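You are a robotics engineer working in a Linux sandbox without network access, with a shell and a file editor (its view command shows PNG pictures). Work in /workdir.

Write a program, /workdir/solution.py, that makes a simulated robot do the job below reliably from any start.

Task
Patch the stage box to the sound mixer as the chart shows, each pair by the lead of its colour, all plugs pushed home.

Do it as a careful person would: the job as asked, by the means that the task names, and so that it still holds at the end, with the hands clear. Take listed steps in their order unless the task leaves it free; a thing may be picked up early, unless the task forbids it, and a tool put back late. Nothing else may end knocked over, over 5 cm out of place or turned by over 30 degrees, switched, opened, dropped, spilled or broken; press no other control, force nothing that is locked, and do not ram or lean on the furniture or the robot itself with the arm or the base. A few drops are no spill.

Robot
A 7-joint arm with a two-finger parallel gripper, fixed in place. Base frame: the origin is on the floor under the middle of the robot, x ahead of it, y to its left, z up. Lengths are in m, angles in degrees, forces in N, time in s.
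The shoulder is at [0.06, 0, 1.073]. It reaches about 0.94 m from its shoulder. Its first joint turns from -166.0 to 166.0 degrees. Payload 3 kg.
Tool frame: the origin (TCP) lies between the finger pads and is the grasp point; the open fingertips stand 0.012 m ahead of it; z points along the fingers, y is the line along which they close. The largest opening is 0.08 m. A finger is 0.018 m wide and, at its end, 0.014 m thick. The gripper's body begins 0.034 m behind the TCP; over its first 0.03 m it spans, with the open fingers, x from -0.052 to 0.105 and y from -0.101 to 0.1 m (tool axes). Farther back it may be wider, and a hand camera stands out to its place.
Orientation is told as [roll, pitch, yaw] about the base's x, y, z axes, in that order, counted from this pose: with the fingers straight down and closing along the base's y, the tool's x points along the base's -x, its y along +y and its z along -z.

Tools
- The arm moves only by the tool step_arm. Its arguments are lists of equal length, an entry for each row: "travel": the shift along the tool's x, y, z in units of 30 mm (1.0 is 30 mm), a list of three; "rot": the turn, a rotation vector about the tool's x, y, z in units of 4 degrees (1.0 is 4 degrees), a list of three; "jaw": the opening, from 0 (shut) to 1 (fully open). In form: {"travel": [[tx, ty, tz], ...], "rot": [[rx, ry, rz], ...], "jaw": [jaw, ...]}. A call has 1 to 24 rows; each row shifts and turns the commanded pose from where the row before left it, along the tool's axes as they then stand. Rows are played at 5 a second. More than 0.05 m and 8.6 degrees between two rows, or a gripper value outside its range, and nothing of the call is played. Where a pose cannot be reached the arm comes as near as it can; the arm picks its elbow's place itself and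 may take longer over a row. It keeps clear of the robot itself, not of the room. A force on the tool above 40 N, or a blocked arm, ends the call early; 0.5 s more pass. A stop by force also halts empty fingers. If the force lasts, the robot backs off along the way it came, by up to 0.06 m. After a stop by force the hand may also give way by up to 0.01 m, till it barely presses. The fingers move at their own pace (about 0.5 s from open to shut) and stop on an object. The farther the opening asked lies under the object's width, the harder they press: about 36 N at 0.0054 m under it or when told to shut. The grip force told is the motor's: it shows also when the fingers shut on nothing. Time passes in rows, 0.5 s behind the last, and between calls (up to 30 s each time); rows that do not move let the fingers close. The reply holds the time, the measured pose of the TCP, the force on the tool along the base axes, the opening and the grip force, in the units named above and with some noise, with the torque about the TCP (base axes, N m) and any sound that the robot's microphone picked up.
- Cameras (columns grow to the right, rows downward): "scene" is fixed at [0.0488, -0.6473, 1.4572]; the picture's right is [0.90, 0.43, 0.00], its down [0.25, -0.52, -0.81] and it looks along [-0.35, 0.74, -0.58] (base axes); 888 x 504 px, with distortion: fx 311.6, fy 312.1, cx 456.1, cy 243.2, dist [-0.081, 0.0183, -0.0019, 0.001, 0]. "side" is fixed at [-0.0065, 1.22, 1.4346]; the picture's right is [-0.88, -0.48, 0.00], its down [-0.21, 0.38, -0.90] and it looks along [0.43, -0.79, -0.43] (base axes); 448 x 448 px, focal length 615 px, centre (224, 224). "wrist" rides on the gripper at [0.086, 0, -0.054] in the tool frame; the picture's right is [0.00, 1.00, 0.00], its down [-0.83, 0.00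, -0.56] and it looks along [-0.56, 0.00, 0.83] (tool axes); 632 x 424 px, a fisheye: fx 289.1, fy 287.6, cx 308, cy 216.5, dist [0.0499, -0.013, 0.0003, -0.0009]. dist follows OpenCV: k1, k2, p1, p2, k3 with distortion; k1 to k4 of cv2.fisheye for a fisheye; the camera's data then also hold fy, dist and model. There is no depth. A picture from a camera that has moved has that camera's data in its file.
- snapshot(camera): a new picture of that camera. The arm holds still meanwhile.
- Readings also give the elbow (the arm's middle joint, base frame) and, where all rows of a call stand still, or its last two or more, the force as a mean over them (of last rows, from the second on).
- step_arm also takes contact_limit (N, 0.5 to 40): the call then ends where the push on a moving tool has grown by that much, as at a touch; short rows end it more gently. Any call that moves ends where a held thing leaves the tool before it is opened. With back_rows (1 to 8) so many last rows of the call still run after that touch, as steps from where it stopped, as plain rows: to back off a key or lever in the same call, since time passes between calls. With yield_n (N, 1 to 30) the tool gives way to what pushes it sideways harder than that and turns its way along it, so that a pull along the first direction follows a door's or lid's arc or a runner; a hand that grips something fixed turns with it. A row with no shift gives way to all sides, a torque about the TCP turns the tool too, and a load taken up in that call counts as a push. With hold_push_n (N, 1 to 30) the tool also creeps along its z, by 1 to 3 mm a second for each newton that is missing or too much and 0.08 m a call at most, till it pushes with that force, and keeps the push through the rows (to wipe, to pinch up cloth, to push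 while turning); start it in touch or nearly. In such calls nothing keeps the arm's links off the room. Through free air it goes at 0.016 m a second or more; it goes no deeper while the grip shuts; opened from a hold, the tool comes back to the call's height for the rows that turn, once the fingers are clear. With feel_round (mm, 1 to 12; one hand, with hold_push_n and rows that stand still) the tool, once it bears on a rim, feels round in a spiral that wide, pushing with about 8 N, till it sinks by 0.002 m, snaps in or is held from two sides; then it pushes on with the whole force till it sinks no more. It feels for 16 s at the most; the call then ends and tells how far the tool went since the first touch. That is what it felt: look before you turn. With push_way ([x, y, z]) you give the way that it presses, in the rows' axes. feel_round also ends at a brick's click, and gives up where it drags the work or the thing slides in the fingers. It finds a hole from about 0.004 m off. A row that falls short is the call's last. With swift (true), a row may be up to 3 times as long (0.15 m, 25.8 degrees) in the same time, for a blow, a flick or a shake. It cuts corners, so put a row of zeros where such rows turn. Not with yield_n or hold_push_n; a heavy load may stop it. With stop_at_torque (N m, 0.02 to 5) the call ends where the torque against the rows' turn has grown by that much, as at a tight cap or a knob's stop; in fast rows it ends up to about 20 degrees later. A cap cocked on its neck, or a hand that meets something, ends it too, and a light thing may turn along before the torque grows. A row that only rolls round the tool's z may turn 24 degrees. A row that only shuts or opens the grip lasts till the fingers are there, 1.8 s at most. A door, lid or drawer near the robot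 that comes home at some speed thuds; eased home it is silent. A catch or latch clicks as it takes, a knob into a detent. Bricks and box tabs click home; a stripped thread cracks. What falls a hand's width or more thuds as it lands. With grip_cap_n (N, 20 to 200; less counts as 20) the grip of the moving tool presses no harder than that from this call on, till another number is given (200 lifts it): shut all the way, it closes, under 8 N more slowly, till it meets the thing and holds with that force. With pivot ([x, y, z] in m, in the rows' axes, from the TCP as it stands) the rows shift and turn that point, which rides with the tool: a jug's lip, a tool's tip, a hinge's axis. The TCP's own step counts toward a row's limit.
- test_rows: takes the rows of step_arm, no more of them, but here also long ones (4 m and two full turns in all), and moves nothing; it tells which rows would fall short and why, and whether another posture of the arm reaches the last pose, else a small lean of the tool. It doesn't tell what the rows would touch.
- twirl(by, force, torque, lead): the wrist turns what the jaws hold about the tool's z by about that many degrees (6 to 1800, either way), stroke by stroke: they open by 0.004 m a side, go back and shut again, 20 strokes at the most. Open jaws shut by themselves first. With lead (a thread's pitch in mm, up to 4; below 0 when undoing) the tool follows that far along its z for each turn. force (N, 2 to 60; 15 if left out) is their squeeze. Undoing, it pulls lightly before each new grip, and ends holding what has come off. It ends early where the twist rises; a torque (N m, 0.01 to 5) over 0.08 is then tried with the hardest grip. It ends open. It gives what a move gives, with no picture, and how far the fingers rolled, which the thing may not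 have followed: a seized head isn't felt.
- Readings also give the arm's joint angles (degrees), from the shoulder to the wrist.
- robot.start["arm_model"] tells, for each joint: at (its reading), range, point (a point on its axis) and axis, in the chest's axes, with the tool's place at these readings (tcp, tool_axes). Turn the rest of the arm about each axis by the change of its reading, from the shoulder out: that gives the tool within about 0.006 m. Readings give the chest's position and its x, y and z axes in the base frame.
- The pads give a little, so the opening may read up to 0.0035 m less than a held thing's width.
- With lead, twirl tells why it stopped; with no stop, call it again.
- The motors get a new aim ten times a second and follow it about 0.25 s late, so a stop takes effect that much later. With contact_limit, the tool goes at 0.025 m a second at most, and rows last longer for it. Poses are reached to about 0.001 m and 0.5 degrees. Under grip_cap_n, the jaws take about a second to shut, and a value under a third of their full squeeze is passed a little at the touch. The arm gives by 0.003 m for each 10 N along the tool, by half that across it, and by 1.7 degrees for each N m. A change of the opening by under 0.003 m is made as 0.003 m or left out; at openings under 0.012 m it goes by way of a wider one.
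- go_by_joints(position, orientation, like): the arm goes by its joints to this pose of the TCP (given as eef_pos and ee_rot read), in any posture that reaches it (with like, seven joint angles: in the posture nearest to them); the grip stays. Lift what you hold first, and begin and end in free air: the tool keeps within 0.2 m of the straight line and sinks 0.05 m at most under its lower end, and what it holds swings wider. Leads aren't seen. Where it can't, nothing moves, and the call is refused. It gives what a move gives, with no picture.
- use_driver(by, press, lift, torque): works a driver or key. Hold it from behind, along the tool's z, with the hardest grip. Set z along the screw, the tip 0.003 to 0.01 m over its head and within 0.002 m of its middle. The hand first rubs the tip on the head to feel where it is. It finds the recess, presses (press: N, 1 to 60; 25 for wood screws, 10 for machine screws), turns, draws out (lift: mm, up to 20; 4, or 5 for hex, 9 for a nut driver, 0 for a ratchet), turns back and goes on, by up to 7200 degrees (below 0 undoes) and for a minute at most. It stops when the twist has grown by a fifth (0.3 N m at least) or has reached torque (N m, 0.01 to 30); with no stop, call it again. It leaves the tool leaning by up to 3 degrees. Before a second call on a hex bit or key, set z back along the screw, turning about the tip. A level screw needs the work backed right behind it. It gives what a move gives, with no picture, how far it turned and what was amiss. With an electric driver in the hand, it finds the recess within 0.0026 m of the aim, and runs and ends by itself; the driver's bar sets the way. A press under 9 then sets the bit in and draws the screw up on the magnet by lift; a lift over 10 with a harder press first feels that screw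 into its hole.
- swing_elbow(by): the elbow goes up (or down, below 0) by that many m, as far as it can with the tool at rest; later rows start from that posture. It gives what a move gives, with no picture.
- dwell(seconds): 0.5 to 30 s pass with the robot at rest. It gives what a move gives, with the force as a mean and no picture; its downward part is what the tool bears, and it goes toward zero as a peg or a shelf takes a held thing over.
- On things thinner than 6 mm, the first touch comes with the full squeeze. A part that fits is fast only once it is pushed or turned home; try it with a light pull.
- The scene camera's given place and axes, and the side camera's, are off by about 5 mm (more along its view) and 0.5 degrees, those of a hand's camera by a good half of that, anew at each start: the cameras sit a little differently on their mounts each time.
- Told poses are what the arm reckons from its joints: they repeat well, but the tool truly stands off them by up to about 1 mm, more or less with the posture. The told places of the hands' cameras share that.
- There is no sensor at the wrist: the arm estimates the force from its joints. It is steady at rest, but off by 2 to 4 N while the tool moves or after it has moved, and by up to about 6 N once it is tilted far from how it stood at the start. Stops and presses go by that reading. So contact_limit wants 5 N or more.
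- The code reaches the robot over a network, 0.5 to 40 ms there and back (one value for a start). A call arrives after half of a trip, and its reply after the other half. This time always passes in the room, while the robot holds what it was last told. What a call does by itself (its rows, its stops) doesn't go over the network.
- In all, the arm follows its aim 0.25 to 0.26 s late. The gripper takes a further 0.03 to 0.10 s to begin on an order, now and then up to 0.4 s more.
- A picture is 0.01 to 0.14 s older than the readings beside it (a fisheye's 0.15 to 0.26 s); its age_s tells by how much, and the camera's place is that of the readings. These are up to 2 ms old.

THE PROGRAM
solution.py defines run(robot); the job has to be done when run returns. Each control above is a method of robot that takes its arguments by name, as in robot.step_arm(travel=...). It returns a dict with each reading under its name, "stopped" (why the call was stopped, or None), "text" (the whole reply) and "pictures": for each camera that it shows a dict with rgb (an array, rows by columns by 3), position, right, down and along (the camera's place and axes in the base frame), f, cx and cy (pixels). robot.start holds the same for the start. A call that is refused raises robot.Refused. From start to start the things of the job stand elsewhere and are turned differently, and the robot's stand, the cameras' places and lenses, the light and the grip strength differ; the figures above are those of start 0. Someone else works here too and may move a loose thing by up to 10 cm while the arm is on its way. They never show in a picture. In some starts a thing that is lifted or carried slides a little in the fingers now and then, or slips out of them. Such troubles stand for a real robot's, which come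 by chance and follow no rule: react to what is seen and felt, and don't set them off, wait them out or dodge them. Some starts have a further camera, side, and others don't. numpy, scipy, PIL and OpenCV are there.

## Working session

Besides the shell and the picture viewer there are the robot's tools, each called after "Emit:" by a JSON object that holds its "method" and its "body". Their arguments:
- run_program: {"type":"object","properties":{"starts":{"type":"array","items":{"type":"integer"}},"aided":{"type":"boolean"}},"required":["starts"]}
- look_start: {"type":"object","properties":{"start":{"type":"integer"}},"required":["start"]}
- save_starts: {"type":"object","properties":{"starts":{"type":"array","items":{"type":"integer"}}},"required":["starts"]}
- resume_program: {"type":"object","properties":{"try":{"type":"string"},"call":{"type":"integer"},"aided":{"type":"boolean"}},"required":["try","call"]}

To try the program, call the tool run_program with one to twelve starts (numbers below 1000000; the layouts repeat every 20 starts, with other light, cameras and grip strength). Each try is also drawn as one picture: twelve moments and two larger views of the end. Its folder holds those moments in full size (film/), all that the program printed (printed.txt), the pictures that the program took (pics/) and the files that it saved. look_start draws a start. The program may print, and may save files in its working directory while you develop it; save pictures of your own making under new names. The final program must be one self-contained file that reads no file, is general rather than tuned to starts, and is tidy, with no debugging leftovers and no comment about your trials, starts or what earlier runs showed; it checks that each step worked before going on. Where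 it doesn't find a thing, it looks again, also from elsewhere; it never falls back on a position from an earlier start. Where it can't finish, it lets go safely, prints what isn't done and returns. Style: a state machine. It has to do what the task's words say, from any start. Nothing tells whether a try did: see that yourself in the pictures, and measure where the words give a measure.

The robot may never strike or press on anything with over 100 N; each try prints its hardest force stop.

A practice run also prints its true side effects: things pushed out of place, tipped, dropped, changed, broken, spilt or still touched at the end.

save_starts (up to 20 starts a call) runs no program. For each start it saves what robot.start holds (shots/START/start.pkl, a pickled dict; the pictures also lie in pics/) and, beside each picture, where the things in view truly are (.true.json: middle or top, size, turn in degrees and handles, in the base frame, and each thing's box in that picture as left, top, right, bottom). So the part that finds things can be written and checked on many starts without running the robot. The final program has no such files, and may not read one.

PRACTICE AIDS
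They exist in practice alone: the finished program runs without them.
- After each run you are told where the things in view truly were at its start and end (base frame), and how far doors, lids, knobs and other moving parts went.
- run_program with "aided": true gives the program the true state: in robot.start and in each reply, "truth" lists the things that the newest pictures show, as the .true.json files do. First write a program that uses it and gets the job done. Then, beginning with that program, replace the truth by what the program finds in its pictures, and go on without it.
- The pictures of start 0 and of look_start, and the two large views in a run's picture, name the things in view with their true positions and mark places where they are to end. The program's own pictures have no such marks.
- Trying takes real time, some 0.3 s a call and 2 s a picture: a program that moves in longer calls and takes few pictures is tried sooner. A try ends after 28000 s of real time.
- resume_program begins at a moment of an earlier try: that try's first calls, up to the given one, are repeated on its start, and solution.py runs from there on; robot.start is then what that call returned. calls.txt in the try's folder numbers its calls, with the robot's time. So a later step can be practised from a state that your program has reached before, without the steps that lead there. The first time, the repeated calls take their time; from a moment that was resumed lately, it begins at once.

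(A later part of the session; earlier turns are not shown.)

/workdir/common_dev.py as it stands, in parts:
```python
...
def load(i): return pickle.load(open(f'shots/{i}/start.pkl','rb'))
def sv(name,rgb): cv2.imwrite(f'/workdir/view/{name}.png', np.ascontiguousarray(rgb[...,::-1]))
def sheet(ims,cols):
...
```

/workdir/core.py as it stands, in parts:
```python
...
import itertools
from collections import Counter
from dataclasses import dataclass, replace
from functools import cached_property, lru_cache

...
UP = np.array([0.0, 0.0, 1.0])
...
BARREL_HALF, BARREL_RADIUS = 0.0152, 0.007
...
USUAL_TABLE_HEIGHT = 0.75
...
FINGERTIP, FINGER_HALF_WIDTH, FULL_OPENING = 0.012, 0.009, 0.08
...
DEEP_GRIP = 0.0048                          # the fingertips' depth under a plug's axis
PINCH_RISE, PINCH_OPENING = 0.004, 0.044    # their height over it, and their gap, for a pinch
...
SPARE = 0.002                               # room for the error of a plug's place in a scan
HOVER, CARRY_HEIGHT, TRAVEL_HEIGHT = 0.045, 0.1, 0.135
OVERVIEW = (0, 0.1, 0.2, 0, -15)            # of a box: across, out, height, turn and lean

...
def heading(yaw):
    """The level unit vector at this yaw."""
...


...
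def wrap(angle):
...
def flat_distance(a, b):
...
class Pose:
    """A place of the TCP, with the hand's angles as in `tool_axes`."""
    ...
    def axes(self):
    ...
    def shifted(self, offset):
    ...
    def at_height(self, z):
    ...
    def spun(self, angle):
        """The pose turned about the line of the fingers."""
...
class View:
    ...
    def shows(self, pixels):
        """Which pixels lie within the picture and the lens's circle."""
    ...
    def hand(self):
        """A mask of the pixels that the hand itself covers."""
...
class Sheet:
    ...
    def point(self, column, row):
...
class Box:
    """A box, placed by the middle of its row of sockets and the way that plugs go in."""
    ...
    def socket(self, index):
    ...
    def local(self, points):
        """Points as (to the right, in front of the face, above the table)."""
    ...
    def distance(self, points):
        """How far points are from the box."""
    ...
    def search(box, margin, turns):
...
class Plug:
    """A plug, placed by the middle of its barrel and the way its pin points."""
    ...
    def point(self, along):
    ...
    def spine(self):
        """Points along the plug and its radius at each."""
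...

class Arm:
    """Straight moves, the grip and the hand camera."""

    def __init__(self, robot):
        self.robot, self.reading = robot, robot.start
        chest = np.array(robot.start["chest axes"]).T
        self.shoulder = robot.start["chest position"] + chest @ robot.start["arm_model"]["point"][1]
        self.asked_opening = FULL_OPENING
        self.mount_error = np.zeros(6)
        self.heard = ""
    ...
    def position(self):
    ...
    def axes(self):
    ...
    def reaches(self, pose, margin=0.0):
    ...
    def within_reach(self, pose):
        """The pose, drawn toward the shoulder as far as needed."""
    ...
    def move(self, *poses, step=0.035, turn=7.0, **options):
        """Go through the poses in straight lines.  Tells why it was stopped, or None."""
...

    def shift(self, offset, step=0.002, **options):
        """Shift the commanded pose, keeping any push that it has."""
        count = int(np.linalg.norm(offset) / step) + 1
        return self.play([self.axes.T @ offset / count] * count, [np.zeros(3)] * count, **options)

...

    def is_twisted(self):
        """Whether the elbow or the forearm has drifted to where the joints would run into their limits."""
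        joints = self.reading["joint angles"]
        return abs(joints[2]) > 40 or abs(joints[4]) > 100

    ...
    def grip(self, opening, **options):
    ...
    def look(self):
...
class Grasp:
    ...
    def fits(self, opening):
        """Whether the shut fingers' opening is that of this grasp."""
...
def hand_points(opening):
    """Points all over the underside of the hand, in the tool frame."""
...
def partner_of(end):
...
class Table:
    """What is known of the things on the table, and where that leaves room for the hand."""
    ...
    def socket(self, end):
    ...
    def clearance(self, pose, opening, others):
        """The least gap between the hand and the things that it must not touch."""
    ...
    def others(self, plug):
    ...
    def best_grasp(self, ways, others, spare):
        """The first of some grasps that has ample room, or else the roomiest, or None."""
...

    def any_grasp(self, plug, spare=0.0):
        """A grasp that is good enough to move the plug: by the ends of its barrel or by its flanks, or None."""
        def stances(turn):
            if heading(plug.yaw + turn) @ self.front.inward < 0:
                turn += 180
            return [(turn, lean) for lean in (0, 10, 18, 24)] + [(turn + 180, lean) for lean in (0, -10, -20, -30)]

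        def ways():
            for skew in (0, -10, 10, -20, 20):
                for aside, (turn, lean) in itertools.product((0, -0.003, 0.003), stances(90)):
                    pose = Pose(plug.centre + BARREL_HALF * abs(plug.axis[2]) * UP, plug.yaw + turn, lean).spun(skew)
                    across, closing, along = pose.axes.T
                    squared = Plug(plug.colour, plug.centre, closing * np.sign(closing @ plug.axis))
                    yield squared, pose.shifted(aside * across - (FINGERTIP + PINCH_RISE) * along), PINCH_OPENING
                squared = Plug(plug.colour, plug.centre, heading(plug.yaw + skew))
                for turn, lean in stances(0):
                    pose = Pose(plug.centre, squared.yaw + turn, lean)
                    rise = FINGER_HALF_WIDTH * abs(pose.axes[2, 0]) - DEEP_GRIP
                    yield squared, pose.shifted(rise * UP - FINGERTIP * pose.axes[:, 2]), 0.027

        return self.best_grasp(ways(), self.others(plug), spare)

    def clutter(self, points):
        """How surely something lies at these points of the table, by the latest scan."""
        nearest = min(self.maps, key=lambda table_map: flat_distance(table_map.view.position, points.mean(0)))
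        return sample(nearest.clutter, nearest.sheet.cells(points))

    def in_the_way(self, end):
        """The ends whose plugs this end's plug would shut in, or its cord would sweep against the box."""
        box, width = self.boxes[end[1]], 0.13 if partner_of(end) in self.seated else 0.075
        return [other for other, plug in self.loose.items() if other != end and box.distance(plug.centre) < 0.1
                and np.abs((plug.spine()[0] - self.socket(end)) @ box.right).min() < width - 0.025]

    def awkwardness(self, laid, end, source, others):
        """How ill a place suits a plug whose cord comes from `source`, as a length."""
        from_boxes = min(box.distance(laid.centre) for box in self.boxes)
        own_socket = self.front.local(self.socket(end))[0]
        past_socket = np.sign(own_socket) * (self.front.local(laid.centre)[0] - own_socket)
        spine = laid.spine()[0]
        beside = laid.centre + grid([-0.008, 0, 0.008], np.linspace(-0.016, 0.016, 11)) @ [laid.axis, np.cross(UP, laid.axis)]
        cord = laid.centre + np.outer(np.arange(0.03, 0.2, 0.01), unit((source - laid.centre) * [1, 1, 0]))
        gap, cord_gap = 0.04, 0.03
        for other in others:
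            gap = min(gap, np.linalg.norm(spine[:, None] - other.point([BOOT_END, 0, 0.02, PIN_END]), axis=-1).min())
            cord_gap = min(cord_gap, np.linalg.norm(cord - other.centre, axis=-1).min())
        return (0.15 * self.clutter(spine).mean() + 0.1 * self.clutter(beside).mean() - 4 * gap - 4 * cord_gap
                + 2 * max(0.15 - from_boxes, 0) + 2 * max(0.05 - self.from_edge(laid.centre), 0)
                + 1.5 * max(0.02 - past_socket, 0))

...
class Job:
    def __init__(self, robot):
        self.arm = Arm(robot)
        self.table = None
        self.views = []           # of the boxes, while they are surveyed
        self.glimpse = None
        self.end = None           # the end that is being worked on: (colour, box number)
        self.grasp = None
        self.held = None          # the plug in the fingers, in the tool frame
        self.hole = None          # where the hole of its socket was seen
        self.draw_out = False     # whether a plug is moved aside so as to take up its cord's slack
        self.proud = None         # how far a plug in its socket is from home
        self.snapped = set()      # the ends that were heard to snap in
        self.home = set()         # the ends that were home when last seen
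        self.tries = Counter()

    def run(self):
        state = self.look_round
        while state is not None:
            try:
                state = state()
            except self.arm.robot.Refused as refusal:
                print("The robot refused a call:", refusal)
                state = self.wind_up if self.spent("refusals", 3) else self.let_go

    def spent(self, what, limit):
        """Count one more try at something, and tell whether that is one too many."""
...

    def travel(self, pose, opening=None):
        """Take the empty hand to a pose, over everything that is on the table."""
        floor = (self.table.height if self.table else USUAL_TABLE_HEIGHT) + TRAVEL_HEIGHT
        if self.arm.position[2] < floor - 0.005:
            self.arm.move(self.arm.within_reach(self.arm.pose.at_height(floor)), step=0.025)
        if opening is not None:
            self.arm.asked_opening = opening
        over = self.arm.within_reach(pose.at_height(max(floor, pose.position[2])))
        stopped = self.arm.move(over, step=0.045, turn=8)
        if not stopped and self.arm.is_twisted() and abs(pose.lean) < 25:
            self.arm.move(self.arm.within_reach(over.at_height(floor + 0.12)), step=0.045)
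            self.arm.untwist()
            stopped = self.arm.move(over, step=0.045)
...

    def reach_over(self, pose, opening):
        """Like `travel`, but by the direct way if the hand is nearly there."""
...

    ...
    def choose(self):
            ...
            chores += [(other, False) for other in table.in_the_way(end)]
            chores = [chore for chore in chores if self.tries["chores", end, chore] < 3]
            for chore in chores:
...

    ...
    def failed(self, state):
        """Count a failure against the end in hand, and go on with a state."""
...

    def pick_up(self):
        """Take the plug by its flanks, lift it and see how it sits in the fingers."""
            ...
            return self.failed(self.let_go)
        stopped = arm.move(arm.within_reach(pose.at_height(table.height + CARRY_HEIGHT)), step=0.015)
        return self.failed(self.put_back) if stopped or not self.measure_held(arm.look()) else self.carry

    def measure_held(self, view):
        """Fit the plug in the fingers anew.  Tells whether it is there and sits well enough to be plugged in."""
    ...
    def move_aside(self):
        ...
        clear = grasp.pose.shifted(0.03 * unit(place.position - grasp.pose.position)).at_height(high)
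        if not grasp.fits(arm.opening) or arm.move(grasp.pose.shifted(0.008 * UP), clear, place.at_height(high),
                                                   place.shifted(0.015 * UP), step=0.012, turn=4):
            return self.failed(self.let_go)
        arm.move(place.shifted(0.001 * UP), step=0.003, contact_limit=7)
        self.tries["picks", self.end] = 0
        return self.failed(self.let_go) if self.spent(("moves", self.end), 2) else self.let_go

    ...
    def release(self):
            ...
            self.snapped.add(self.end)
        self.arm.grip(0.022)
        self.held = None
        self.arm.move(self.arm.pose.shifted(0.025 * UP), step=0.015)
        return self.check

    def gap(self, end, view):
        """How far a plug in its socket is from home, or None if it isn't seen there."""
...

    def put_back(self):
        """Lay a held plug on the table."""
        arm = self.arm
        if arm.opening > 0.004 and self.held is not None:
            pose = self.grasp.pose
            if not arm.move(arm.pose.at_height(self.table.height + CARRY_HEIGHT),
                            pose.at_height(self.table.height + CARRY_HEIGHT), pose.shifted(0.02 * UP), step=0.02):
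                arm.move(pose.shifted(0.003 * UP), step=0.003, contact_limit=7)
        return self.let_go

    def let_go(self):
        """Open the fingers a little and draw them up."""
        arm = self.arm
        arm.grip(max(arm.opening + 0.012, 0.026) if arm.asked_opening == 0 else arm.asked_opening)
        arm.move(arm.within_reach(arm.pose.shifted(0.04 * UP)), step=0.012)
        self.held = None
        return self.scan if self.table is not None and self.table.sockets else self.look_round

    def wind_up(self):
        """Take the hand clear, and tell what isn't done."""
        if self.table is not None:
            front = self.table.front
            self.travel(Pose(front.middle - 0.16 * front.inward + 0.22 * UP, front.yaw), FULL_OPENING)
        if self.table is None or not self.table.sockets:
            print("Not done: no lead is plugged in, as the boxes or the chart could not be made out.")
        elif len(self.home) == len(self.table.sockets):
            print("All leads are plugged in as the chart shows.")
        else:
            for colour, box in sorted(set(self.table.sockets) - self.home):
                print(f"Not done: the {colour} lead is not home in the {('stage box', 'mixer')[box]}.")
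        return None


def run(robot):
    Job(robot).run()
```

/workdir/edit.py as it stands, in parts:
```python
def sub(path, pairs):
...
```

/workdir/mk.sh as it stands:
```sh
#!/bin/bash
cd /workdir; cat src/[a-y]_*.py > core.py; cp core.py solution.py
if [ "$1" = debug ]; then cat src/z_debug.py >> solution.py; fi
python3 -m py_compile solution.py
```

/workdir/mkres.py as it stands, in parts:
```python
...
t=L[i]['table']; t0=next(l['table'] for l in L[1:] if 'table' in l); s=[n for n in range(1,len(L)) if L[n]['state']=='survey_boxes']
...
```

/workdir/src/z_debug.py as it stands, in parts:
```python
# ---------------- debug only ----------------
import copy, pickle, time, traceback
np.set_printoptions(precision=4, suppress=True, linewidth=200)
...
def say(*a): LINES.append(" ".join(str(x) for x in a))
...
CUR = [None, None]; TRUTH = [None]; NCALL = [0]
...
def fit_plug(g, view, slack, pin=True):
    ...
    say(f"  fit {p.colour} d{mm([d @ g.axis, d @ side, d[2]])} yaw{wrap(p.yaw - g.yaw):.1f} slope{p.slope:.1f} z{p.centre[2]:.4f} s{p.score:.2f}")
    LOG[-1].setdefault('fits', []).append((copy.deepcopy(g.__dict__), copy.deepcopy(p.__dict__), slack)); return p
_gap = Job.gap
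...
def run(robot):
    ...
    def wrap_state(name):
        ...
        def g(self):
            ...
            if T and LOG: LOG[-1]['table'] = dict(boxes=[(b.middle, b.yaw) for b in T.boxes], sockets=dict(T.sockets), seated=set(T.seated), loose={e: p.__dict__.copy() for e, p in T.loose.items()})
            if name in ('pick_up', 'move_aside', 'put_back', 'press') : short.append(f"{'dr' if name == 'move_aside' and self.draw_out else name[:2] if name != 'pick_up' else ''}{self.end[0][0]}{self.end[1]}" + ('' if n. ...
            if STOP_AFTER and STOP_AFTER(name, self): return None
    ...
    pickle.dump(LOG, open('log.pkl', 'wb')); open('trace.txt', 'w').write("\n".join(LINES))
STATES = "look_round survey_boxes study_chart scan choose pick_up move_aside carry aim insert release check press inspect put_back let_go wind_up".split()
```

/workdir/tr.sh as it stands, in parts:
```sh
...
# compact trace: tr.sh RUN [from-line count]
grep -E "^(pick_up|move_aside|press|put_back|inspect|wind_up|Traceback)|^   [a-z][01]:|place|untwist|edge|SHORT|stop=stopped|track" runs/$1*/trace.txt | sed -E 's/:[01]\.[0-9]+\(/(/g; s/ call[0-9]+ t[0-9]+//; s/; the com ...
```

```bash
cd /workdir && grep -vE "^  pic" runs/026*/trace.txt | cut -c1-220; ls runs/026*/pics | grep png; python3 -c "
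from common_dev import *
import cv2
fs=sorted(glob.glob('runs/026*/pics/*wrist.png'))[-7:]
a=[cv2.imread(f)[...,::-1] for f in fs]
sv('a',sheet([a[0]]+[cv2.resize(x[212:424,150:466],None,fx=2,fy=2,interpolation=cv2.INTER_CUBIC) for x in (a[1],a[2],a[3],a[4],a[5])],3))"
```

```text
scan  call0 t394
   edge 252.0 45.06213127387849
   r0:0.92(-370,-9,75) o1:0.95(391,233,-97) y0:0.96(-373,199,85) g0:0.94(-385,44,87) g1:0.81(175,25,-79) b1:1.00(292,180,-100) w1:0.96(381,144,-88)
choose  call7 t401
move_aside ('green', 1) call7 t401
  fit green d[-0.6, 0.5, -0.0] yaw-0.8 slope-0.0 z0.7471 s0.89
  fit green d[-0.6, 0.5, -0.0] yaw-0.8 slope-0.1 z0.7471 s0.89
  place ('green', 1) False grasp op0.044 yaw177 lean-29 roll-6 room5.4 -> ([181.4, 139.3], 167) 0.1s
  descend True miss[-0.0, 0.1, -0.0] F[0.2, 0.5, -2.2]
  call17 t417 {'grip_cap_n': 20} F[0.3, 0.4, -2.1] op0.0397 rot[-6.0, 29.3, -135.4] heard=None stop=None 
   close 0.04 0.0397 0.1 [0.3, 0.4, -2.1]
   truth [([0.165, 0.78, 0.747], -137.0), ([0.608, 0.408, 0.747], 58.0)]
  call19 t418 {'grip_cap_n': 20} F[0.3, 0.3, -2.2] op0.0357 rot[-6.0, 29.3, -135.4] heard=None stop=None 
   close 0.036 0.0357 0.0 [0.3, 0.3, -2.2]
   truth [([0.165, 0.78, 0.747], -137.0), ([0.608, 0.408, 0.747], 58.0)]
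  call21 t420 {'grip_cap_n': 20} F[0.3, 0.3, -2.2] op0.0328 rot[-6.0, 29.3, -135.4] heard=None stop=None 
   close 0.033 0.0328 0.0 [0.3, 0.3, -2.2]
   truth [([0.165, 0.78, 0.747], -137.0), ([0.608, 0.408, 0.747], 58.0)]
  call23 t421 {'grip_cap_n': 20} F[0.4, 0.3, -2.1] op0.0296 rot[-6.0, 29.3, -135.4] heard=None stop=None 
   close 0.03 0.0296 0.2 [0.4, 0.3, -2.1]
   truth [([0.166, 0.781, 0.747], -133.0), ([0.611, 0.412, 0.747], 55.0)]
  call25 t422 {'grip_cap_n': 20} F[0.5, 0.7, -1.5] op0.0256 rot[-6.0, 29.4, -135.4] heard=None stop=None 
   close 0.026 0.0256 0.1 [0.5, 0.7, -1.5]
   truth [([0.165, 0.782, 0.747], -134.0), ([0.61, 0.413, 0.747], 55.0)]
  call27 t423 {'grip_cap_n': 20} F[-0.8, 0.7, -2.9] op0.0 rot[-6.0, 29.4, -135.4] heard=None stop=None 
346_wrist.png
350_wrist.png
353_wrist.png
357_wrist.png
363_wrist.png
365_wrist.png
367_wrist.png
369_wrist.png
371_wrist.png
373_wrist.png
```

View /workdir/view/a.png

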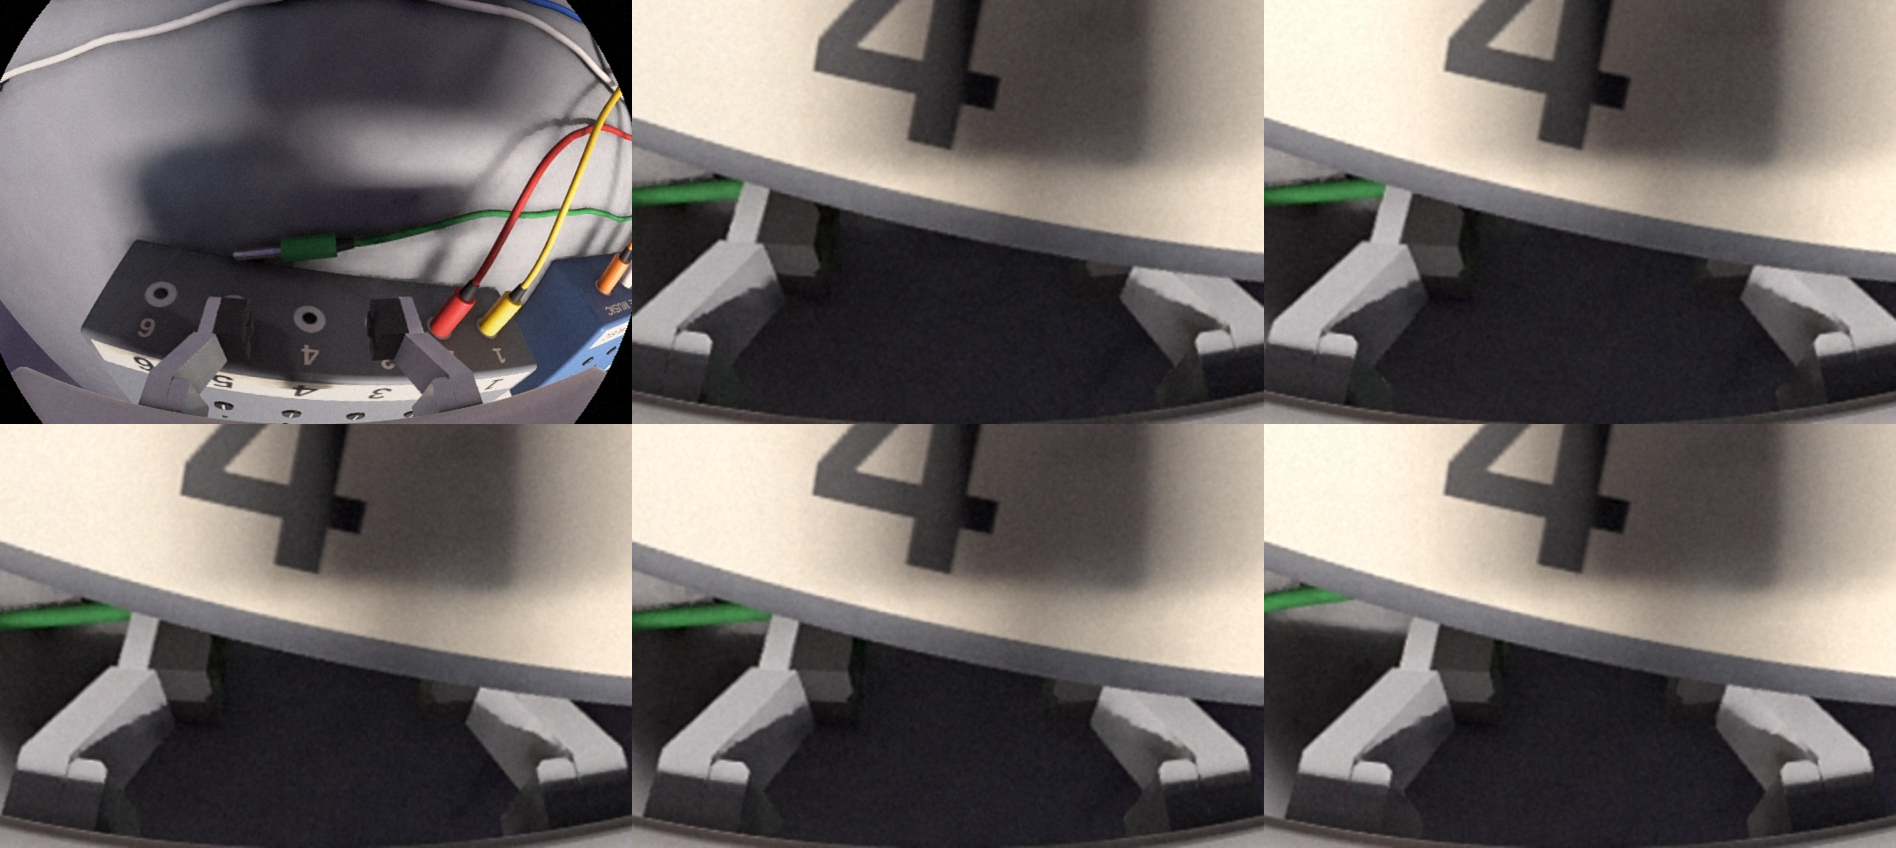

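```bash
cd /workdir && grep -n -B7 -A3 "40 N" runs/025_start54/trace.txt | cut -c1-200; cat > t23.py <<'EOF'
from common_dev import *
import collections,sys
S=collections.defaultdict(list); stops=collections.Counter()
for pre in sys.argv[1:]:
  for d in sorted(glob.glob(f'runs/{pre}*')):
    if '55' in d: continue
    for l in pickle.load(open(d+'/log.pkl','rb')): S[l['state']].append([np.linalg.norm(l['reading']['wrist_force']),-l['reading']['wrist_force'][2]])
    for l in open(d+'/trace.txt'):
        m=re.search(r"contact_limit': (\d+).*stopped in row (\d+)",l)
        if m: stops[m[1]]+=1
for k,v in S.items(): print(k,len(v),np.percentile(v,[50,99,100],axis=0).T.round(1).tolist())
print(stops)
EOF
python3 t23.py 012 013 014 025
```

```text
218-choose  call303 t408
219-move_aside ('red', 1) call303 t408
220-  pic 56
221-  fit red d[-1.8, -0.6, -0.0] yaw3.7 slope-0.0 z0.7469 s0.93
222-  fit red d[-1.8, -0.6, 0.0] yaw4.1 slope-0.7 z0.7470 s0.93
223-  place ('red', 1) False grasp op0.044 yaw22 lean24 roll4 room2.4 -> ([221.9, 158.6], 2) 0.2s
224-  descend True miss[-0.2, 0.3, -0.2] F[0.1, 2.9, -0.3]
225:  call310 t420 {'grip_cap_n': 20} F[-2.7, 0.7, 2.6] op0.0 rot[4.6, -23.7, 66.8] heard=None stop=stopped in row 2: the force on the tool passed its limit at 40 N (the readings are from after the st
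226-let_go ('red', 1) call310 t420
227-scan  call312 t423
228-  pic 57
look_round 50 [[1.8, 3.3, 3.4], [0.2, 2.1, 2.2]]
survey_boxes 184 [[1.8, 4.5, 5.2], [-0.4, 2.1, 3.0]]
study_chart 26 [[2.1, 4.4, 4.4], [-0.8, 1.4, 1.4]]
scan 949 [[1.7, 4.7, 5.7], [0.1, 2.4, 3.2]]
move_aside 160 [[1.6, 3.7, 3.9], [-0.4, 1.9, 2.1]]
pick_up 564 [[1.7, 4.3, 4.5], [-0.0, 3.1, 3.8]]
aim 278 [[1.7, 4.5, 4.7], [-0.4, 2.0, 2.4]]
check 303 [[1.6, 4.0, 4.1], [0.1, 2.4, 3.0]]
inspect 162 [[1.6, 4.5, 5.2], [-0.1, 2.0, 2.7]]
Counter({'15': 43, '12': 7, '7': 1, '9': 1})
```

```bash
cd /workdir && cp -r src src_bak_025 && cat > /tmp/e5.py <<'EOF'
from edit import sub
sub('src/a_head.py',[
("from collections import Counter\n","from collections import Counter\nfrom copy import copy\n"),
("OVERVIEW = (","SNAG_FORCE = 7.5                            # N; far less than it takes to drag a box by a cord\nOVERVIEW = ("),
])
sub('src/e_arm.py',[
('''class Arm:
''','''class Snagged(Exception):
    """Something holds the empty hand back."""


class Arm:
'''),
('''    def shift(self, offset''','''    def creep(self, *poses):
        """Go through the poses gently, as a cord may have caught on the hand.  Tells whether it got there."""
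        for pose in poses:
            stopped = self.move(pose, step=0.012, turn=4, contact_limit=SNAG_FORCE)
            if stopped and ("force" not in stopped or self.move(pose, step=0.012, turn=4, contact_limit=SNAG_FORCE)):
                return False
        return True

    def shift(self, offset'''),
('''    def is_twisted(self):''','''    def is_pulled(self):
        return np.linalg.norm(self.reading["wrist_force"]) > SNAG_FORCE

    def is_twisted(self):'''),
])
sub('src/f_room.py',[
(("    def any_grasp(self","    def clutter(self"),
'''    def any_grasp(self, plug, spare=0.0, skews=(0, -6, 6, -12, 12, -20, 20)):
        """A grasp that is good enough to move the plug: by the ends of its barrel or by its flanks, or None.

        Fingers that stand askew may squeeze the plug out, so the hand rather leans far than is turned.
        """
        def stances(turn):
            if heading(plug.yaw + turn) @ self.front.inward < 0:
                turn += 180
            return ([(turn, lean) for lean in (0, 10, 18, 24)]
                    + [(turn + 180, -lean) for lean in (0, 10, 20, 30, 36, 42)])

        def ways(skew):
            for aside, (turn, lean) in itertools.product((0, -0.003, 0.003), stances(90)):
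                pose = Pose(plug.centre + BARREL_HALF * abs(plug.axis[2]) * UP, plug.yaw + turn, lean).spun(skew)
                across, closing, along = pose.axes.T
                squared = Plug(plug.colour, plug.centre, closing * np.sign(closing @ plug.axis))
                yield squared, pose.shifted(aside * across - (FINGERTIP + PINCH_RISE) * along), PINCH_OPENING
            squared = Plug(plug.colour, plug.centre, heading(plug.yaw + skew))
            for turn, lean in stances(0):
                pose = Pose(plug.centre, squared.yaw + turn, lean)
                rise = FINGER_HALF_WIDTH * abs(pose.axes[2, 0]) - DEEP_GRIP
                yield squared, pose.shifted(rise * UP - FINGERTIP * pose.axes[:, 2]), 0.027

        grasps = (self.best_grasp(ways(skew), self.others(plug), spare) for skew in skews)
        return next((grasp for grasp in grasps if grasp is not None), None)

'''),
(("    def in_the_way(self","    def awkwardness"),
'''    def in_the_way(self, end):
        """The ends whose plugs this end's plug would shut in, or its cord would sweep against the box."""
        box, width = self.boxes[end[1]], 0.105 if partner_of(end) in self.seated else 0.05
        afterwards = copy(self)
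        afterwards.seated = self.seated | {end}

        def is_at_risk(plug):
            aside = np.abs((plug.spine()[0] - self.socket(end)) @ box.right).min()
            return aside < width or aside < 0.15 and afterwards.any_grasp(plug, SPARE, skews=[0]) is None

        return [other for other, plug in self.loose.items()
                if other != end and box.distance(plug.centre) < 0.1 and is_at_risk(plug)]

'''),
])
sub('src/g_job.py',[
("        self.proud = None ","        self.parted = None        # the hand's pose when it last let go of something\n        self.proud = None "),
('''                state = self.wind_up if self.spent("refusals", 3) else self.let_go
''','''                state = self.report if self.spent("refusals", 3) else self.let_go
            except Snagged:
                state = self.report if self.spent("snags", 8) else self.unhook
'''),
(("        floor = (self.table.height if","        if opening is not None:"),
'''        floor = (self.table.height if self.table else USUAL_TABLE_HEIGHT) + TRAVEL_HEIGHT
        if self.arm.position[2] < floor - 0.005:
            self.rise(floor - self.arm.position[2])
'''),
('''        stopped = self.arm.move(over, step=0.045, turn=8)
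''','''        stopped = self.arm.move(over, step=0.045, turn=8)
        if self.parted is not None and self.arm.is_pulled():
            raise Snagged
'''),
('''    def travel(self, pose''','''    def rise(self, height):
        """Draw the empty hand up by so much."""
        if not self.arm.creep(self.arm.within_reach(self.arm.pose.shifted(height * UP))):
            raise Snagged

    def travel(self, pose'''),
('self.tries["chores", end, chore] < 3','self.tries["chores", end, chore] < 4'),
('''        stopped = arm.move(arm.within_reach(pose.at_height(table.height + CARRY_HEIGHT)), step=0.015)
        return self.failed(self.put_back) if stopped or not self.measure_held(arm.look()) else self.carry
''','''        lifted = arm.creep(arm.within_reach(pose.at_height(table.height + CARRY_HEIGHT)))
        return self.carry if lifted and self.measure_held(arm.look()) else self.failed(self.put_back)
'''),
(("        if not grasp.fits(arm.opening) or arm.move(grasp.pose","        arm.move(place.shifted(0.001"),
'''        if not (grasp.fits(arm.opening) and arm.creep(grasp.pose.shifted(0.008 * UP), clear, place.at_height(high))):
            return self.failed(self.put_back)
'''),
('''        arm.move(place.shifted(0.001 * UP), step=0.003, contact_limit=7)
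''','''        self.lay_down(place.shifted(0.001 * UP))
'''),
('''    def pick_up(self):''','''    def lay_down(self, pose):
        """Lower the held plug till it lies on the table."""
        if not self.arm.move(pose.shifted(0.015 * UP), step=0.012):
            self.arm.move(pose, step=0.003, contact_limit=7)

    def pick_up(self):'''),
(('        self.arm.grip(0.022)\n        self.held = None','        return self.check\n\n    def gap('),
'''        self.open_fingers(0.022, 0.025)
'''),
(("    def put_back(self):",None),
'''    def put_back(self):
        """Lay a held plug down where it was taken."""
        arm, pose = self.arm, self.grasp.pose
        height = max(arm.position[2], self.table.height + CARRY_HEIGHT) if self.held else arm.position[2]
        if arm.opening > 0.004 and not arm.move(arm.pose.at_height(height), pose.at_height(height), step=0.02):
            self.lay_down(pose.shifted(0.003 * UP))
        return self.let_go

    def let_go(self):
        """Open the fingers as wide as they came down, and draw them up."""
        self.open_fingers(self.arm.asked_opening or max(self.grasp.opening, 0.026), 0.04)
        return self.scan if self.table is not None and self.table.sockets else self.look_round

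    def unhook(self):
        """Get a cord off the fingers: go back to where it caught, open wider, and step farther aside each time."""
        arm, count = self.arm, self.tries["snags"]
        if self.parted is None:
            return self.report
        low = self.parted.shifted(0.015 * UP)
        arm.move(low.at_height(max(arm.position[2], low.position[2])), step=0.02)
        arm.creep(low)
        arm.grip(0.065)
        arm.creep(low.shifted(0.012 * (count // 2) * (-1) ** count * low.axes[:, 1]))
        return self.scan

    def wind_up(self):
        """Take the hand clear."""
        if self.table is not None:
            front = self.table.front
            self.travel(Pose(front.middle - 0.16 * front.inward + 0.22 * UP, front.yaw), FULL_OPENING)
        return self.report

    def report(self):
        """Tell what isn't done."""
        if self.table is None or not self.table.sockets:
            print("Not done: no lead is plugged in, as the boxes or the chart could not be made out.")
        elif len(self.home) == len(self.table.sockets):
            print("All leads are plugged in as the chart shows.")
        else:
            for colour, box in sorted(set(self.table.sockets) - self.home):
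                print(f"Not done: the {colour} lead is not home in the {('stage box', 'mixer')[box]}.")
        return None


def run(robot):
    Job(robot).run()
'''),
('''    def reach_over(self''','''    def open_fingers(self, opening, height):
        """Let go, and draw the hand up by so much."""
        self.arm.grip(opening)
        self.held, self.parted = None, self.arm.pose
        self.rise(height)

    def reach_over(self'''),
])
sub('src/z_debug.py',[("put_back let_go wind_up","put_back let_go unhook wind_up"),("('pick_up', 'move_aside', 'put_back', 'press')","('pick_up', 'move_aside', 'put_back', 'press', 'unhook')")])
EOF
PYTHONPATH=. python3 /tmp/e5.py && sed -i 's/put_back|inspect/put_back|unhook|inspect/' tr.sh && python3 mkres.py 025_start55 304 "name=='move_aside' and job.end==('green',1)" && cat > t24.py <<'EOF'
# first-scan grasps of the plugs near the boxes, for all layouts
from common_dev import *
import core,sys,time
from core import *
class A(Arm):
    def __init__(s,sh): s.shoulder=sh
for d in sorted(glob.glob('runs/01[234]_start*'),key=lambda d:int(d.split('start')[1])%20):
    L=pickle.load(open(d+'/log.pkl','rb')); t=next(l['table'] for l in L if l.get('table',{}).get('loose'))
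    st=load(int(d.split('start')[1])%20); sh=st["chest position"]+np.array(st["chest axes"]).T@st["arm_model"]["point"][1]
    T=Table(A(sh),[Box(*b) for b in t['boxes']],None); T.sockets=t['sockets']; T.loose={e:Plug(**p) for e,p in t['loose'].items()}
    out=[]
    for e,p in T.loose.items():
        D=min(b.distance(p.centre) for b in T.boxes)
        if D<0.06:
            g=T.any_grasp(p,0.001,[0]); s='SQ'
            if g is None: g=T.any_grasp(p,0.001); s='skew'
            out.append(f"{e[0][0]}{e[1]} D{D*1000:.0f} "+('none' if g is None else f"{s} {'P' if g.opening>.04 else 'F'}{g.pose.lean:.0f} r{g.room*1000:.0f}"))
    t0=time.time(); w=[T.in_the_way(e) for e in (('yellow',1),('orange',0))]
    print(int(d.split('start')[1])%20,' | '.join(out),'  way:',[[f"{e[0][0]}{e[1]}" for e in x] for x in w],f"{time.time()-t0:.1f}")
EOF
python3 t24.py
```

```text
5 seated
0 g1 D25 SQ P-10 r0 | w0 D37 SQ P24 r10   way: [['g1'], []] 0.0
1 g1 D59 SQ P10 r14 | w0 D24 SQ P24 r4   way: [[], []] 0.0
2 g0 D24 SQ P24 r4 | g1 D42 SQ P18 r8   way: [[], []] 0.0
3 g1 D39 SQ P18 r6   way: [[], []] 0.0
4 g0 D56 SQ P18 r17 | g1 D29 SQ P24 r5   way: [[], []] 0.0
5 g1 D43 SQ P18 r8 | g0 D43 SQ P-0 r5   way: [[], []] 0.0
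6 g1 D46 SQ P18 r11   way: [[], []] 0.0
7 g1 D51 SQ P10 r6   way: [[], []] 0.0
8    way: [[], []] 0.0
9 g1 D40 SQ P18 r4   way: [[], []] 0.0
10 g1 D36 SQ P18 r3   way: [[], []] 0.0
11 g1 D57 SQ P10 r13   way: [[], []] 0.0
12 g1 D49 SQ P10 r5   way: [[], []] 0.0
13    way: [[], []] 0.0
14 r1 D25 skew P24 r2 | g0 D52 SQ P-0 r10 | g1 D40 SQ P18 r4   way: [[], []] 0.0
15 r1 D54 SQ P10 r7 | g1 D18 skew P-36 r3   way: [['g1'], []] 0.0
16    way: [[], []] 0.0
17    way: [[], []] 0.0
18 g0 D31 SQ P24 r7 | g1 D51 SQ P10 r7   way: [[], []] 0.0
19 g1 D53 SQ P10 r8 | w0 D33 SQ P24 r8   way: [[], []] 0.0
```

```bash
cd /workdir && cat > t25.py <<'EOF'
from common_dev import *
import core,sys,time
from core import *
class A(Arm):
    def __init__(s,sh): s.shoulder=sh
for d,e in (('runs/014_start34',('red',1)),('runs/014_start35',('green',1)),('runs/012_start0',('green',1))):
    L=pickle.load(open(d+'/log.pkl','rb')); t=next(l['table'] for l in L if l.get('table',{}).get('loose'))
    st=load(int(d.split('start')[1])%20); sh=st["chest position"]+np.array(st["chest axes"]).T@st["arm_model"]["point"][1]
    T=Table(A(sh),[Box(*b) for b in t['boxes']],None); T.sockets=t['sockets']; T.loose={e:Plug(**p) for e,p in t['loose'].items()}
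    p=T.loose[e]; b=T.boxes[1]; print(d,b.local(p.centre).round(3),'yaw',wrap(p.yaw-b.yaw), [(k,b.local(q.centre).round(3)[:2].tolist(),round(wrap(q.yaw-b.yaw))) for k,q in T.loose.items() if k!=e and flat_distance(q.centre,p.centre)<0.1])
    turn=90 if heading(p.yaw+90)@T.front.inward>0 else 270
    for t,lean in [(turn,18),(turn,24),(turn,28)]+[(turn+180,-l) for l in (20,30,36,42,46,50,55)]:
        pose=Pose(p.centre,p.yaw+t,lean); pose=pose.shifted(-(FINGERTIP+PINCH_RISE)*pose.axes[:,2])
        pts=pose.position+hand_points(0.044)@pose.axes.T; body=pts[(pts-pose.position)@pose.axes[:,2]<-0.02]
        k=b.distance(pts).argmin()
        print('  ',lean,T.arm.reaches(pose,0.002),f"box {b.distance(pts).min()*1000:.1f} at {(hand_points(0.044)[k]*1000).round()} low {(body[:,2].min()-T.height)*1000:.0f} all {T.clearance(pose,0.044,T.others(p))*1000:.1f}")
EOF
python3 t25.py
```

```text
runs/014_start34 [0.073 0.025 0.007] yaw -61.45394181376594 [(('green', 1), [0.108, 0.04], -83)]
   18 True box 0.0 at [-19. -51. -34.] low 37 all -3.0
   24 True box 0.0 at [-19. -59. -34.] low 25 all -3.0
   28 True box 2.7 at [-10. -36.  12.] low 17 all -0.3
   -20 False box 0.0 at [ 19.  59. -34.] low 46 all -3.0
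   -30 False box 2.9 at [10. 36. 12.] low 33 all -0.1
   -36 False box 3.7 at [10. 36. 12.] low 25 all 0.7
   -42 False box 4.5 at [10. 36. 12.] low 17 all 1.5
   -46 False box 5.1 at [10. 36. 12.] low 11 all -2.7
   -50 False box 5.7 at [10. 36. 12.] low 6 all -8.3
   -55 False box 6.5 at [10. 36. 12.] low -1 all -15.2
runs/014_start35 [0.022 0.018 0.007] yaw -69.6609009393024 [(('red', 1), [0.037, 0.054], -73)]
   18 True box 0.0 at [-36. -17. -44.] low 37 all -3.0
   24 True box 0.0 at [-10. -36.  12.] low 25 all -3.0
   28 True box 0.0 at [-10. -36.  12.] low 17 all -3.0
   -20 False box 0.0 at [10. 36. 12.] low 46 all -3.0
   -30 False box 0.0 at [10. 36. 12.] low 33 all -3.0
   -36 False box 0.0 at [ 19.  92. -34.] low 25 all -3.0
   -42 False box 0.9 at [ 19. 101. -34.] low 17 all -2.1
   -46 False box 2.1 at [10. 36. 12.] low 11 all -2.7
   -50 False box 2.7 at [10. 36. 12.] low 6 all -8.3
   -55 False box 3.5 at [10. 36. 12.] low -1 all -15.2
runs/012_start0 [0.029 0.025 0.007] yaw -86.941084249194 [(('red', 1), [0.055, 0.108], -90), (('orange', 1), [0.041, 0.06], -31)]
   18 True box 1.7 at [-44. -17. -44.] low 37 all -1.3
   24 True box 7.0 at [-52. -17. -44.] low 25 all -1.1
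   28 True box 10.3 at [-52. -17. -44.] low 17 all -1.1
   -20 True box 11.7 at [ 60. -14. -48.] low 46 all -1.0
   -30 True box 16.4 at [10. 36. 12.] low 33 all -1.0
   -36 True box 17.3 at [10. 36. 12.] low 25 all -0.9
   -42 True box 18.3 at [10. 36. 12.] low 17 all -0.7
   -46 True box 18.9 at [10. 36. 12.] low 11 all -2.7
   -50 True box 19.6 at [10. 36. 12.] low 6 all -8.3
   -55 True box 20.5 at [10. 36. 12.] low -1 all -15.2
```

```bash
cd /workdir && grep -nE "^(scan|move_aside|pick_up)" runs/025_start55/trace.txt | head -4;  grep -nE "^(scan|move_aside|pick_up)" runs/025_start54/trace.txt | head -4; sed -i 's/for lean in (0, 10, 18, 24)\]/for lean in (0, 10, 18, 24, 28)]/' src/f_room.py; ./mk.sh; python3 t24.py | sed -n '1p;15,16p'; cat > x_pinch.py <<'EOF'

_grip = Arm.grip
def grip(self, opening, **o):
    if opening == 0 and CUR[0] == 'move_aside' and CUR[1] in (('green', 1), ('red', 1)):
        def tr(): self.look(); say('   truth', [(t['centre'], t.get('yaw', t.get('turn'))) for t in TRUTH[0] if t['name'] == CUR[1][0] + ' plug'])
        tr(); _grip(self, opening, **o); tr(); return
    return _grip(self, opening, **o)
Arm.grip = grip
EOF
```

```text
17:scan  call39 t40
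23:move_aside ('yellow', 0) call45 t49
31:scan  call57 t72
36:pick_up ('yellow', 1) call64 t80
19:scan  call45 t54
25:move_aside ('yellow', 0) call51 t64
33:scan  call62 t86
38:pick_up ('yellow', 1) call69 t94
0 g1 D25 SQ P-10 r0 | w0 D37 SQ P24 r10   way: [['g1'], []] 0.0
14 r1 D25 SQ P28 r1 | g0 D52 SQ P-0 r10 | g1 D40 SQ P18 r4   way: [[], []] 0.0
15 r1 D54 SQ P10 r7 | g1 D18 skew P-36 r3   way: [['g1'], []] 0.0
```

```bash
cd /workdir && python3 mkres.py 025_start55 57 "name=='let_go' and job.end==('green',1)" && cat x_pinch.py >> solution.py
```

```text
0 seated
```

Emit:
{"method": "resume_program", "body": {"try": "025_start55", "call": 57, "aided": true}}

```text
start 55: the program ran to its end; ended at 83 s after 7 calls; force stops 0; side effects: none; picture: runs/027_start55/film.png
truly, at the start (base frame, m): red lead middle [0.383, 0.578, 0.744]; red plug middle [0.211, 0.811, 0.747], turned -144.0 degrees; red plug middle [0.588, 0.376, 0.747], turned 52.0 degrees; yellow lead middle [0.415, 0.315, 0.743]; yellow plug middle [0.215, 0.526, 0.747], turned -138.0 degrees; yellow plug middle [0.615, 0.106, 0.747], turned 46.0 degrees; green lead middle [0.38, 0.586, 0.743]; green plug middle [0.165, 0.78, 0.747], turned -133.0 degrees; green plug middle [0.61, 0.411, 0.747], turned 58.0 degrees; blue lead middle [0.411, 0.428, 0.743]; blue plug middle [0.198, 0.625, 0.747], turned 78.0 degrees; blue plug middle [0.594, 0.206, 0.747], turned -154.0 degrees; white lead middle [0.506, 0.387, 0.743]; white plug middle [0.321, 0.61, 0.747], turned -140.0 degrees; white plug middle [0.693, 0.167, 0.747], turned 37.0 degrees; orange lead middle [0.333, 0.435, 0.743]
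truly, at the end (base frame, m): red lead middle [0.383, 0.578, 0.744]; red plug middle [0.211, 0.811, 0.747], turned -144.0 degrees; red plug middle [0.588, 0.376, 0.747], turned 52.0 degrees; yellow lead middle [0.244, 0.48, 0.743]; yellow plug middle [0.041, 0.687, 0.747], turned -138.0 degrees; yellow plug middle [0.449, 0.276, 0.747], turned 54.0 degrees; green lead middle [0.38, 0.586, 0.743]; green plug middle [0.165, 0.78, 0.747], turned -133.0 degrees; green plug middle [0.61, 0.411, 0.747], turned 58.0 degrees; blue lead middle [0.411, 0.428, 0.743]; blue plug middle [0.198, 0.625, 0.747], turned 78.0 degrees; blue plug middle [0.594, 0.206, 0.747], turned -154.0 degrees; white lead middle [0.506, 0.387, 0.743]; white plug middle [0.321, 0.61, 0.747], turned -140.0 degrees; white plug middle [0.693, 0.167, 0.747], turned 37.0 degrees; orange lead middle [0.333, 0.435, 0.743]
Traceback (most recent call last):
  File "solution.py", line 1838, in run
    try: job.run()
         ~~~~~~~^^
  File "solution.py", line 1230, in run
    state = state()
  File "solution.py", line 1823, in g
    n = f(self); T = self.table
  File "solution.py", line 1422, in choose
    chores += [(other, False) for other in table.in_the_way(end)]
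                                           ~~~~~~~~~~~~~~~~^^^^^
  File "solution.py", line 1144, in in_the_way
    afterwards = copy(self)
TypeError: 'module' object is not callable. Did you mean: 'copy.copy(...)'?

 | pics 2 calls 7 cpu 1
```

```bash
cd /workdir && grep -vE "^  pic" runs/027*/trace.txt | cut -c1-220
```

```text
scan  call0 t72
   edge 252.0 45.06213127387849
   r1:0.99(182,61,-88) r0:0.92(-372,-8,74) o1:1.00(243,205,-92) o0:0.99(-318,169,88) y1:1.00(145,228,-90) y0:0.93(-416,195,88) g0:0.93(-385,43,88) g1:0.74(174,22,-80) b1:1.00(302,181,-108) b0:0.99(-255,137,92) w0:0.99(-1
choose  call7 t83
Traceback (most recent call last):
  File "solution.py", line 1838, in run
    try: job.run()
         ~~~~~~~^^
  File "solution.py", line 1230, in run
    state = state()
  File "solution.py", line 1823, in g
    n = f(self); T = self.table
  File "solution.py", line 1422, in choose
    chores += [(other, False) for other in table.in_the_way(end)]
                                           ~~~~~~~~~~~~~~~~^^^^^
  File "solution.py", line 1144, in in_the_way
    afterwards = copy(self)
TypeError: 'module' object is not callable. Did you mean: 'copy.copy(...)'?
```

```bash
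cd /workdir && sed -i 's/^import copy, pickle/from copy import deepcopy\nimport pickle/; s/copy\.deepcopy/deepcopy/g' src/z_debug.py && python3 mkres.py 025_start55 57 "name=='let_go' and job.end==('green',1)" && cat x_pinch.py >> solution.py
```

```text
0 seated
```

Emit:
{"method": "resume_program", "body": {"try": "025_start55", "call": 57, "aided": true}}

```text
start 55: the program ran to its end; ended at 145 s after 42 calls; force stops 0; side effects: none; picture: runs/028_start55/film.png
truly, at the start (base frame, m): red lead middle [0.383, 0.578, 0.744]; red plug middle [0.211, 0.811, 0.747], turned -144.0 degrees; red plug middle [0.588, 0.376, 0.747], turned 52.0 degrees; yellow lead middle [0.415, 0.315, 0.743]; yellow plug middle [0.215, 0.526, 0.747], turned -138.0 degrees; yellow plug middle [0.615, 0.106, 0.747], turned 46.0 degrees; green lead middle [0.38, 0.586, 0.743]; green plug middle [0.165, 0.78, 0.747], turned -133.0 degrees; green plug middle [0.61, 0.411, 0.747], turned 58.0 degrees; blue lead middle [0.411, 0.428, 0.743]; blue plug middle [0.198, 0.625, 0.747], turned 78.0 degrees; blue plug middle [0.594, 0.206, 0.747], turned -154.0 degrees; white lead middle [0.506, 0.387, 0.743]; white plug middle [0.321, 0.61, 0.747], turned -140.0 degrees; white plug middle [0.693, 0.167, 0.747], turned 37.0 degrees; orange lead middle [0.333, 0.435, 0.743]
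truly, at the end (base frame, m): red lead middle [0.382, 0.578, 0.744]; red plug middle [0.211, 0.811, 0.747], turned -144.0 degrees; red plug middle [0.588, 0.376, 0.747], turned 52.0 degrees; yellow lead middle [0.244, 0.48, 0.743]; yellow plug middle [0.041, 0.687, 0.747], turned -138.0 degrees; yellow plug middle [0.449, 0.276, 0.747], turned 54.0 degrees; green lead middle [0.371, 0.594, 0.743]; green plug middle [0.156, 0.789, 0.747], turned -141.0 degrees; green plug middle [0.603, 0.422, 0.747], turned 57.0 degrees; blue lead middle [0.411, 0.428, 0.743]; blue plug middle [0.198, 0.625, 0.747], turned 78.0 degrees; blue plug middle [0.594, 0.206, 0.747], turned -154.0 degrees; white lead middle [0.506, 0.387, 0.743]; white plug middle [0.321, 0.61, 0.747], turned -140.0 degrees; white plug middle [0.693, 0.167, 0.747], turned 37.0 degrees; orange lead middle [0.43, 0.324, 0.743]
dro1 mog1 pug1 | pics 8 calls 42 cpu 4
```

```bash
cd /workdir && grep -vE "^  pic" runs/028*/trace.txt | cut -c1-200 | tail -n +4
```

```text
choose  call7 t82
  place ('green', 1) False grasp op0.044 yaw-177 lean-42 roll-5 room0.2 -> None 0.4s
move_aside ('orange', 1) call7 t82
  fit orange d[-0.9, -0.2, -0.0] yaw4.4 slope0.0 z0.7471 s0.94
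  fit orange d[-0.9, 0.4, -0.7] yaw2.9 slope1.9 z0.7464 s0.94
  place ('orange', 1) True grasp op0.044 yaw-4 lean-0 roll0 room16.9 -> ([386.6, 232.2], -5) 0.4s
  descend True miss[-0.2, -0.2, -0.6] F[1.6, 1.2, 1.3]
  call14 t94 {'grip_cap_n': 20} F[1.2, 1.2, 1.1] op0.0292 rot[0.1, 0.1, 44.1] heard=None stop=None 
let_go ('orange', 1) call19 t106
scan  call21 t109
   r1:0.96(182,61,-87) r0:0.92(-373,-8,73) o0:1.00(-169,180,86) o1:0.95(389,232,-95) y1:1.00(144,228,-95) y0:0.93(-416,196,89) g0:0.93(-385,43,88) g1:0.75(175,22,-79) b1:1.00(302,181,-108) b0:0.99(-25
choose  call28 t119
move_aside ('green', 1) call28 t119
  fit green d[0.7, 1.0, -0.0] yaw3.6 slope-0.0 z0.7471 s0.92
  fit green d[0.7, 1.2, -0.0] yaw3.6 slope-1.2 z0.7471 s0.90
  place ('green', 1) False grasp op0.044 yaw-180 lean-36 roll-4 room2.9 -> ([192.6, 183.7], 165) 0.1s
  descend True miss[-0.1, -0.6, -0.7] F[-1.5, -1.6, -3.3]
   truth [([0.165, 0.78, 0.747], -133.0), ([0.61, 0.411, 0.747], 58.0)]
  call39 t142 {'grip_cap_n': 20} F[-1.0, 0.3, -1.6] op0.0 rot[-4.4, 35.7, -131.8] heard=None stop=None 
   truth [([0.156, 0.789, 0.747], -141.0), ([0.603, 0.422, 0.747], 57.0)]
put_back ('green', 1) call40 t142
let_go ('green', 1) call40 t142
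```

```bash
cd /workdir && cat > t26.py <<'EOF'
from common_dev import *
from core import *
import sys
for run in sys.argv[1:]:
  for d in sorted(glob.glob(f'runs/{run}*')):
    L=pickle.load(open(d+'/log.pkl','rb')); T=None
    for l in L:
        T=l.get('table',T)
        if l['state']=='move_aside' and l.get('fits') and l['truth']:
            p=Plug(**l['fits'][0][1]); b=min((Box(*x) for x in T['boxes']),key=lambda b:b.distance(p.centre))
            c=[np.array(t['centre']) for t in l['truth'] if t['name']==p.colour+' plug']
            if not c or b.distance(p.centre)>0.035: continue
            c=min(c,key=lambda c:np.linalg.norm(c-p.centre)); e=c-p.point(0.0105); side=np.cross(UP,p.axis); side*=np.sign(side@b.inward)
            print(d[5:],p.colour,f"D{b.distance(p.centre)*1000:.0f} along {e@p.axis*1000:.1f} inward {e@side*1000:.1f} z {c[2]}")
EOF
python3 t26.py 012 013 014 025 026 028
```

```text
012_start0 green D24 along -0.4 inward -0.5 z 0.747
012_start0 green D26 along 0.2 inward -0.6 z 0.747
012_start2 green D26 along 0.1 inward -0.1 z 0.747
012_start4 green D29 along -1.4 inward 0.2 z 0.747
013_start21 white D23 along -0.3 inward 0.7 z 0.747
013_start25 green D33 along -1.0 inward -0.4 z 0.747
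013_start26 green D29 along 0.1 inward 0.5 z 0.747
014_start34 red D26 along 0.3 inward -0.2 z 0.747
014_start34 red D22 along 0.1 inward 0.7 z 0.747
014_start34 red D18 along 0.8 inward 0.2 z 0.747
014_start34 red D16 along 0.1 inward -0.4 z 0.747
014_start34 red D15 along 1.1 inward 0.7 z 0.747
014_start34 red D11 along 0.3 inward 0.6 z 0.747
014_start34 red D11 along 0.3 inward 0.5 z 0.747
014_start34 red D21 along -0.3 inward -0.7 z 0.747
014_start35 green D19 along 0.1 inward 0.0 z 0.747
014_start35 green D13 along -0.0 inward 0.7 z 0.747
014_start35 green D8 along 0.3 inward 0.6 z 0.747
014_start37 green D35 along 1.5 inward 0.8 z 0.747
014_start39 white D33 along -1.4 inward 1.1 z 0.747
025_start54 red D29 along -0.8 inward 0.2 z 0.747
025_start54 red D35 along 0.1 inward 0.2 z 0.747
025_start55 green D21 along -0.3 inward 0.5 z 0.747
025_start55 green D16 along 0.0 inward 0.4 z 0.747
025_start55 green D11 along -0.6 inward 0.6 z 0.747
026_start55 green D21 along 0.0 inward 0.4 z 0.747
028_start55 green D17 along 0.1 inward -0.0 z 0.747
```

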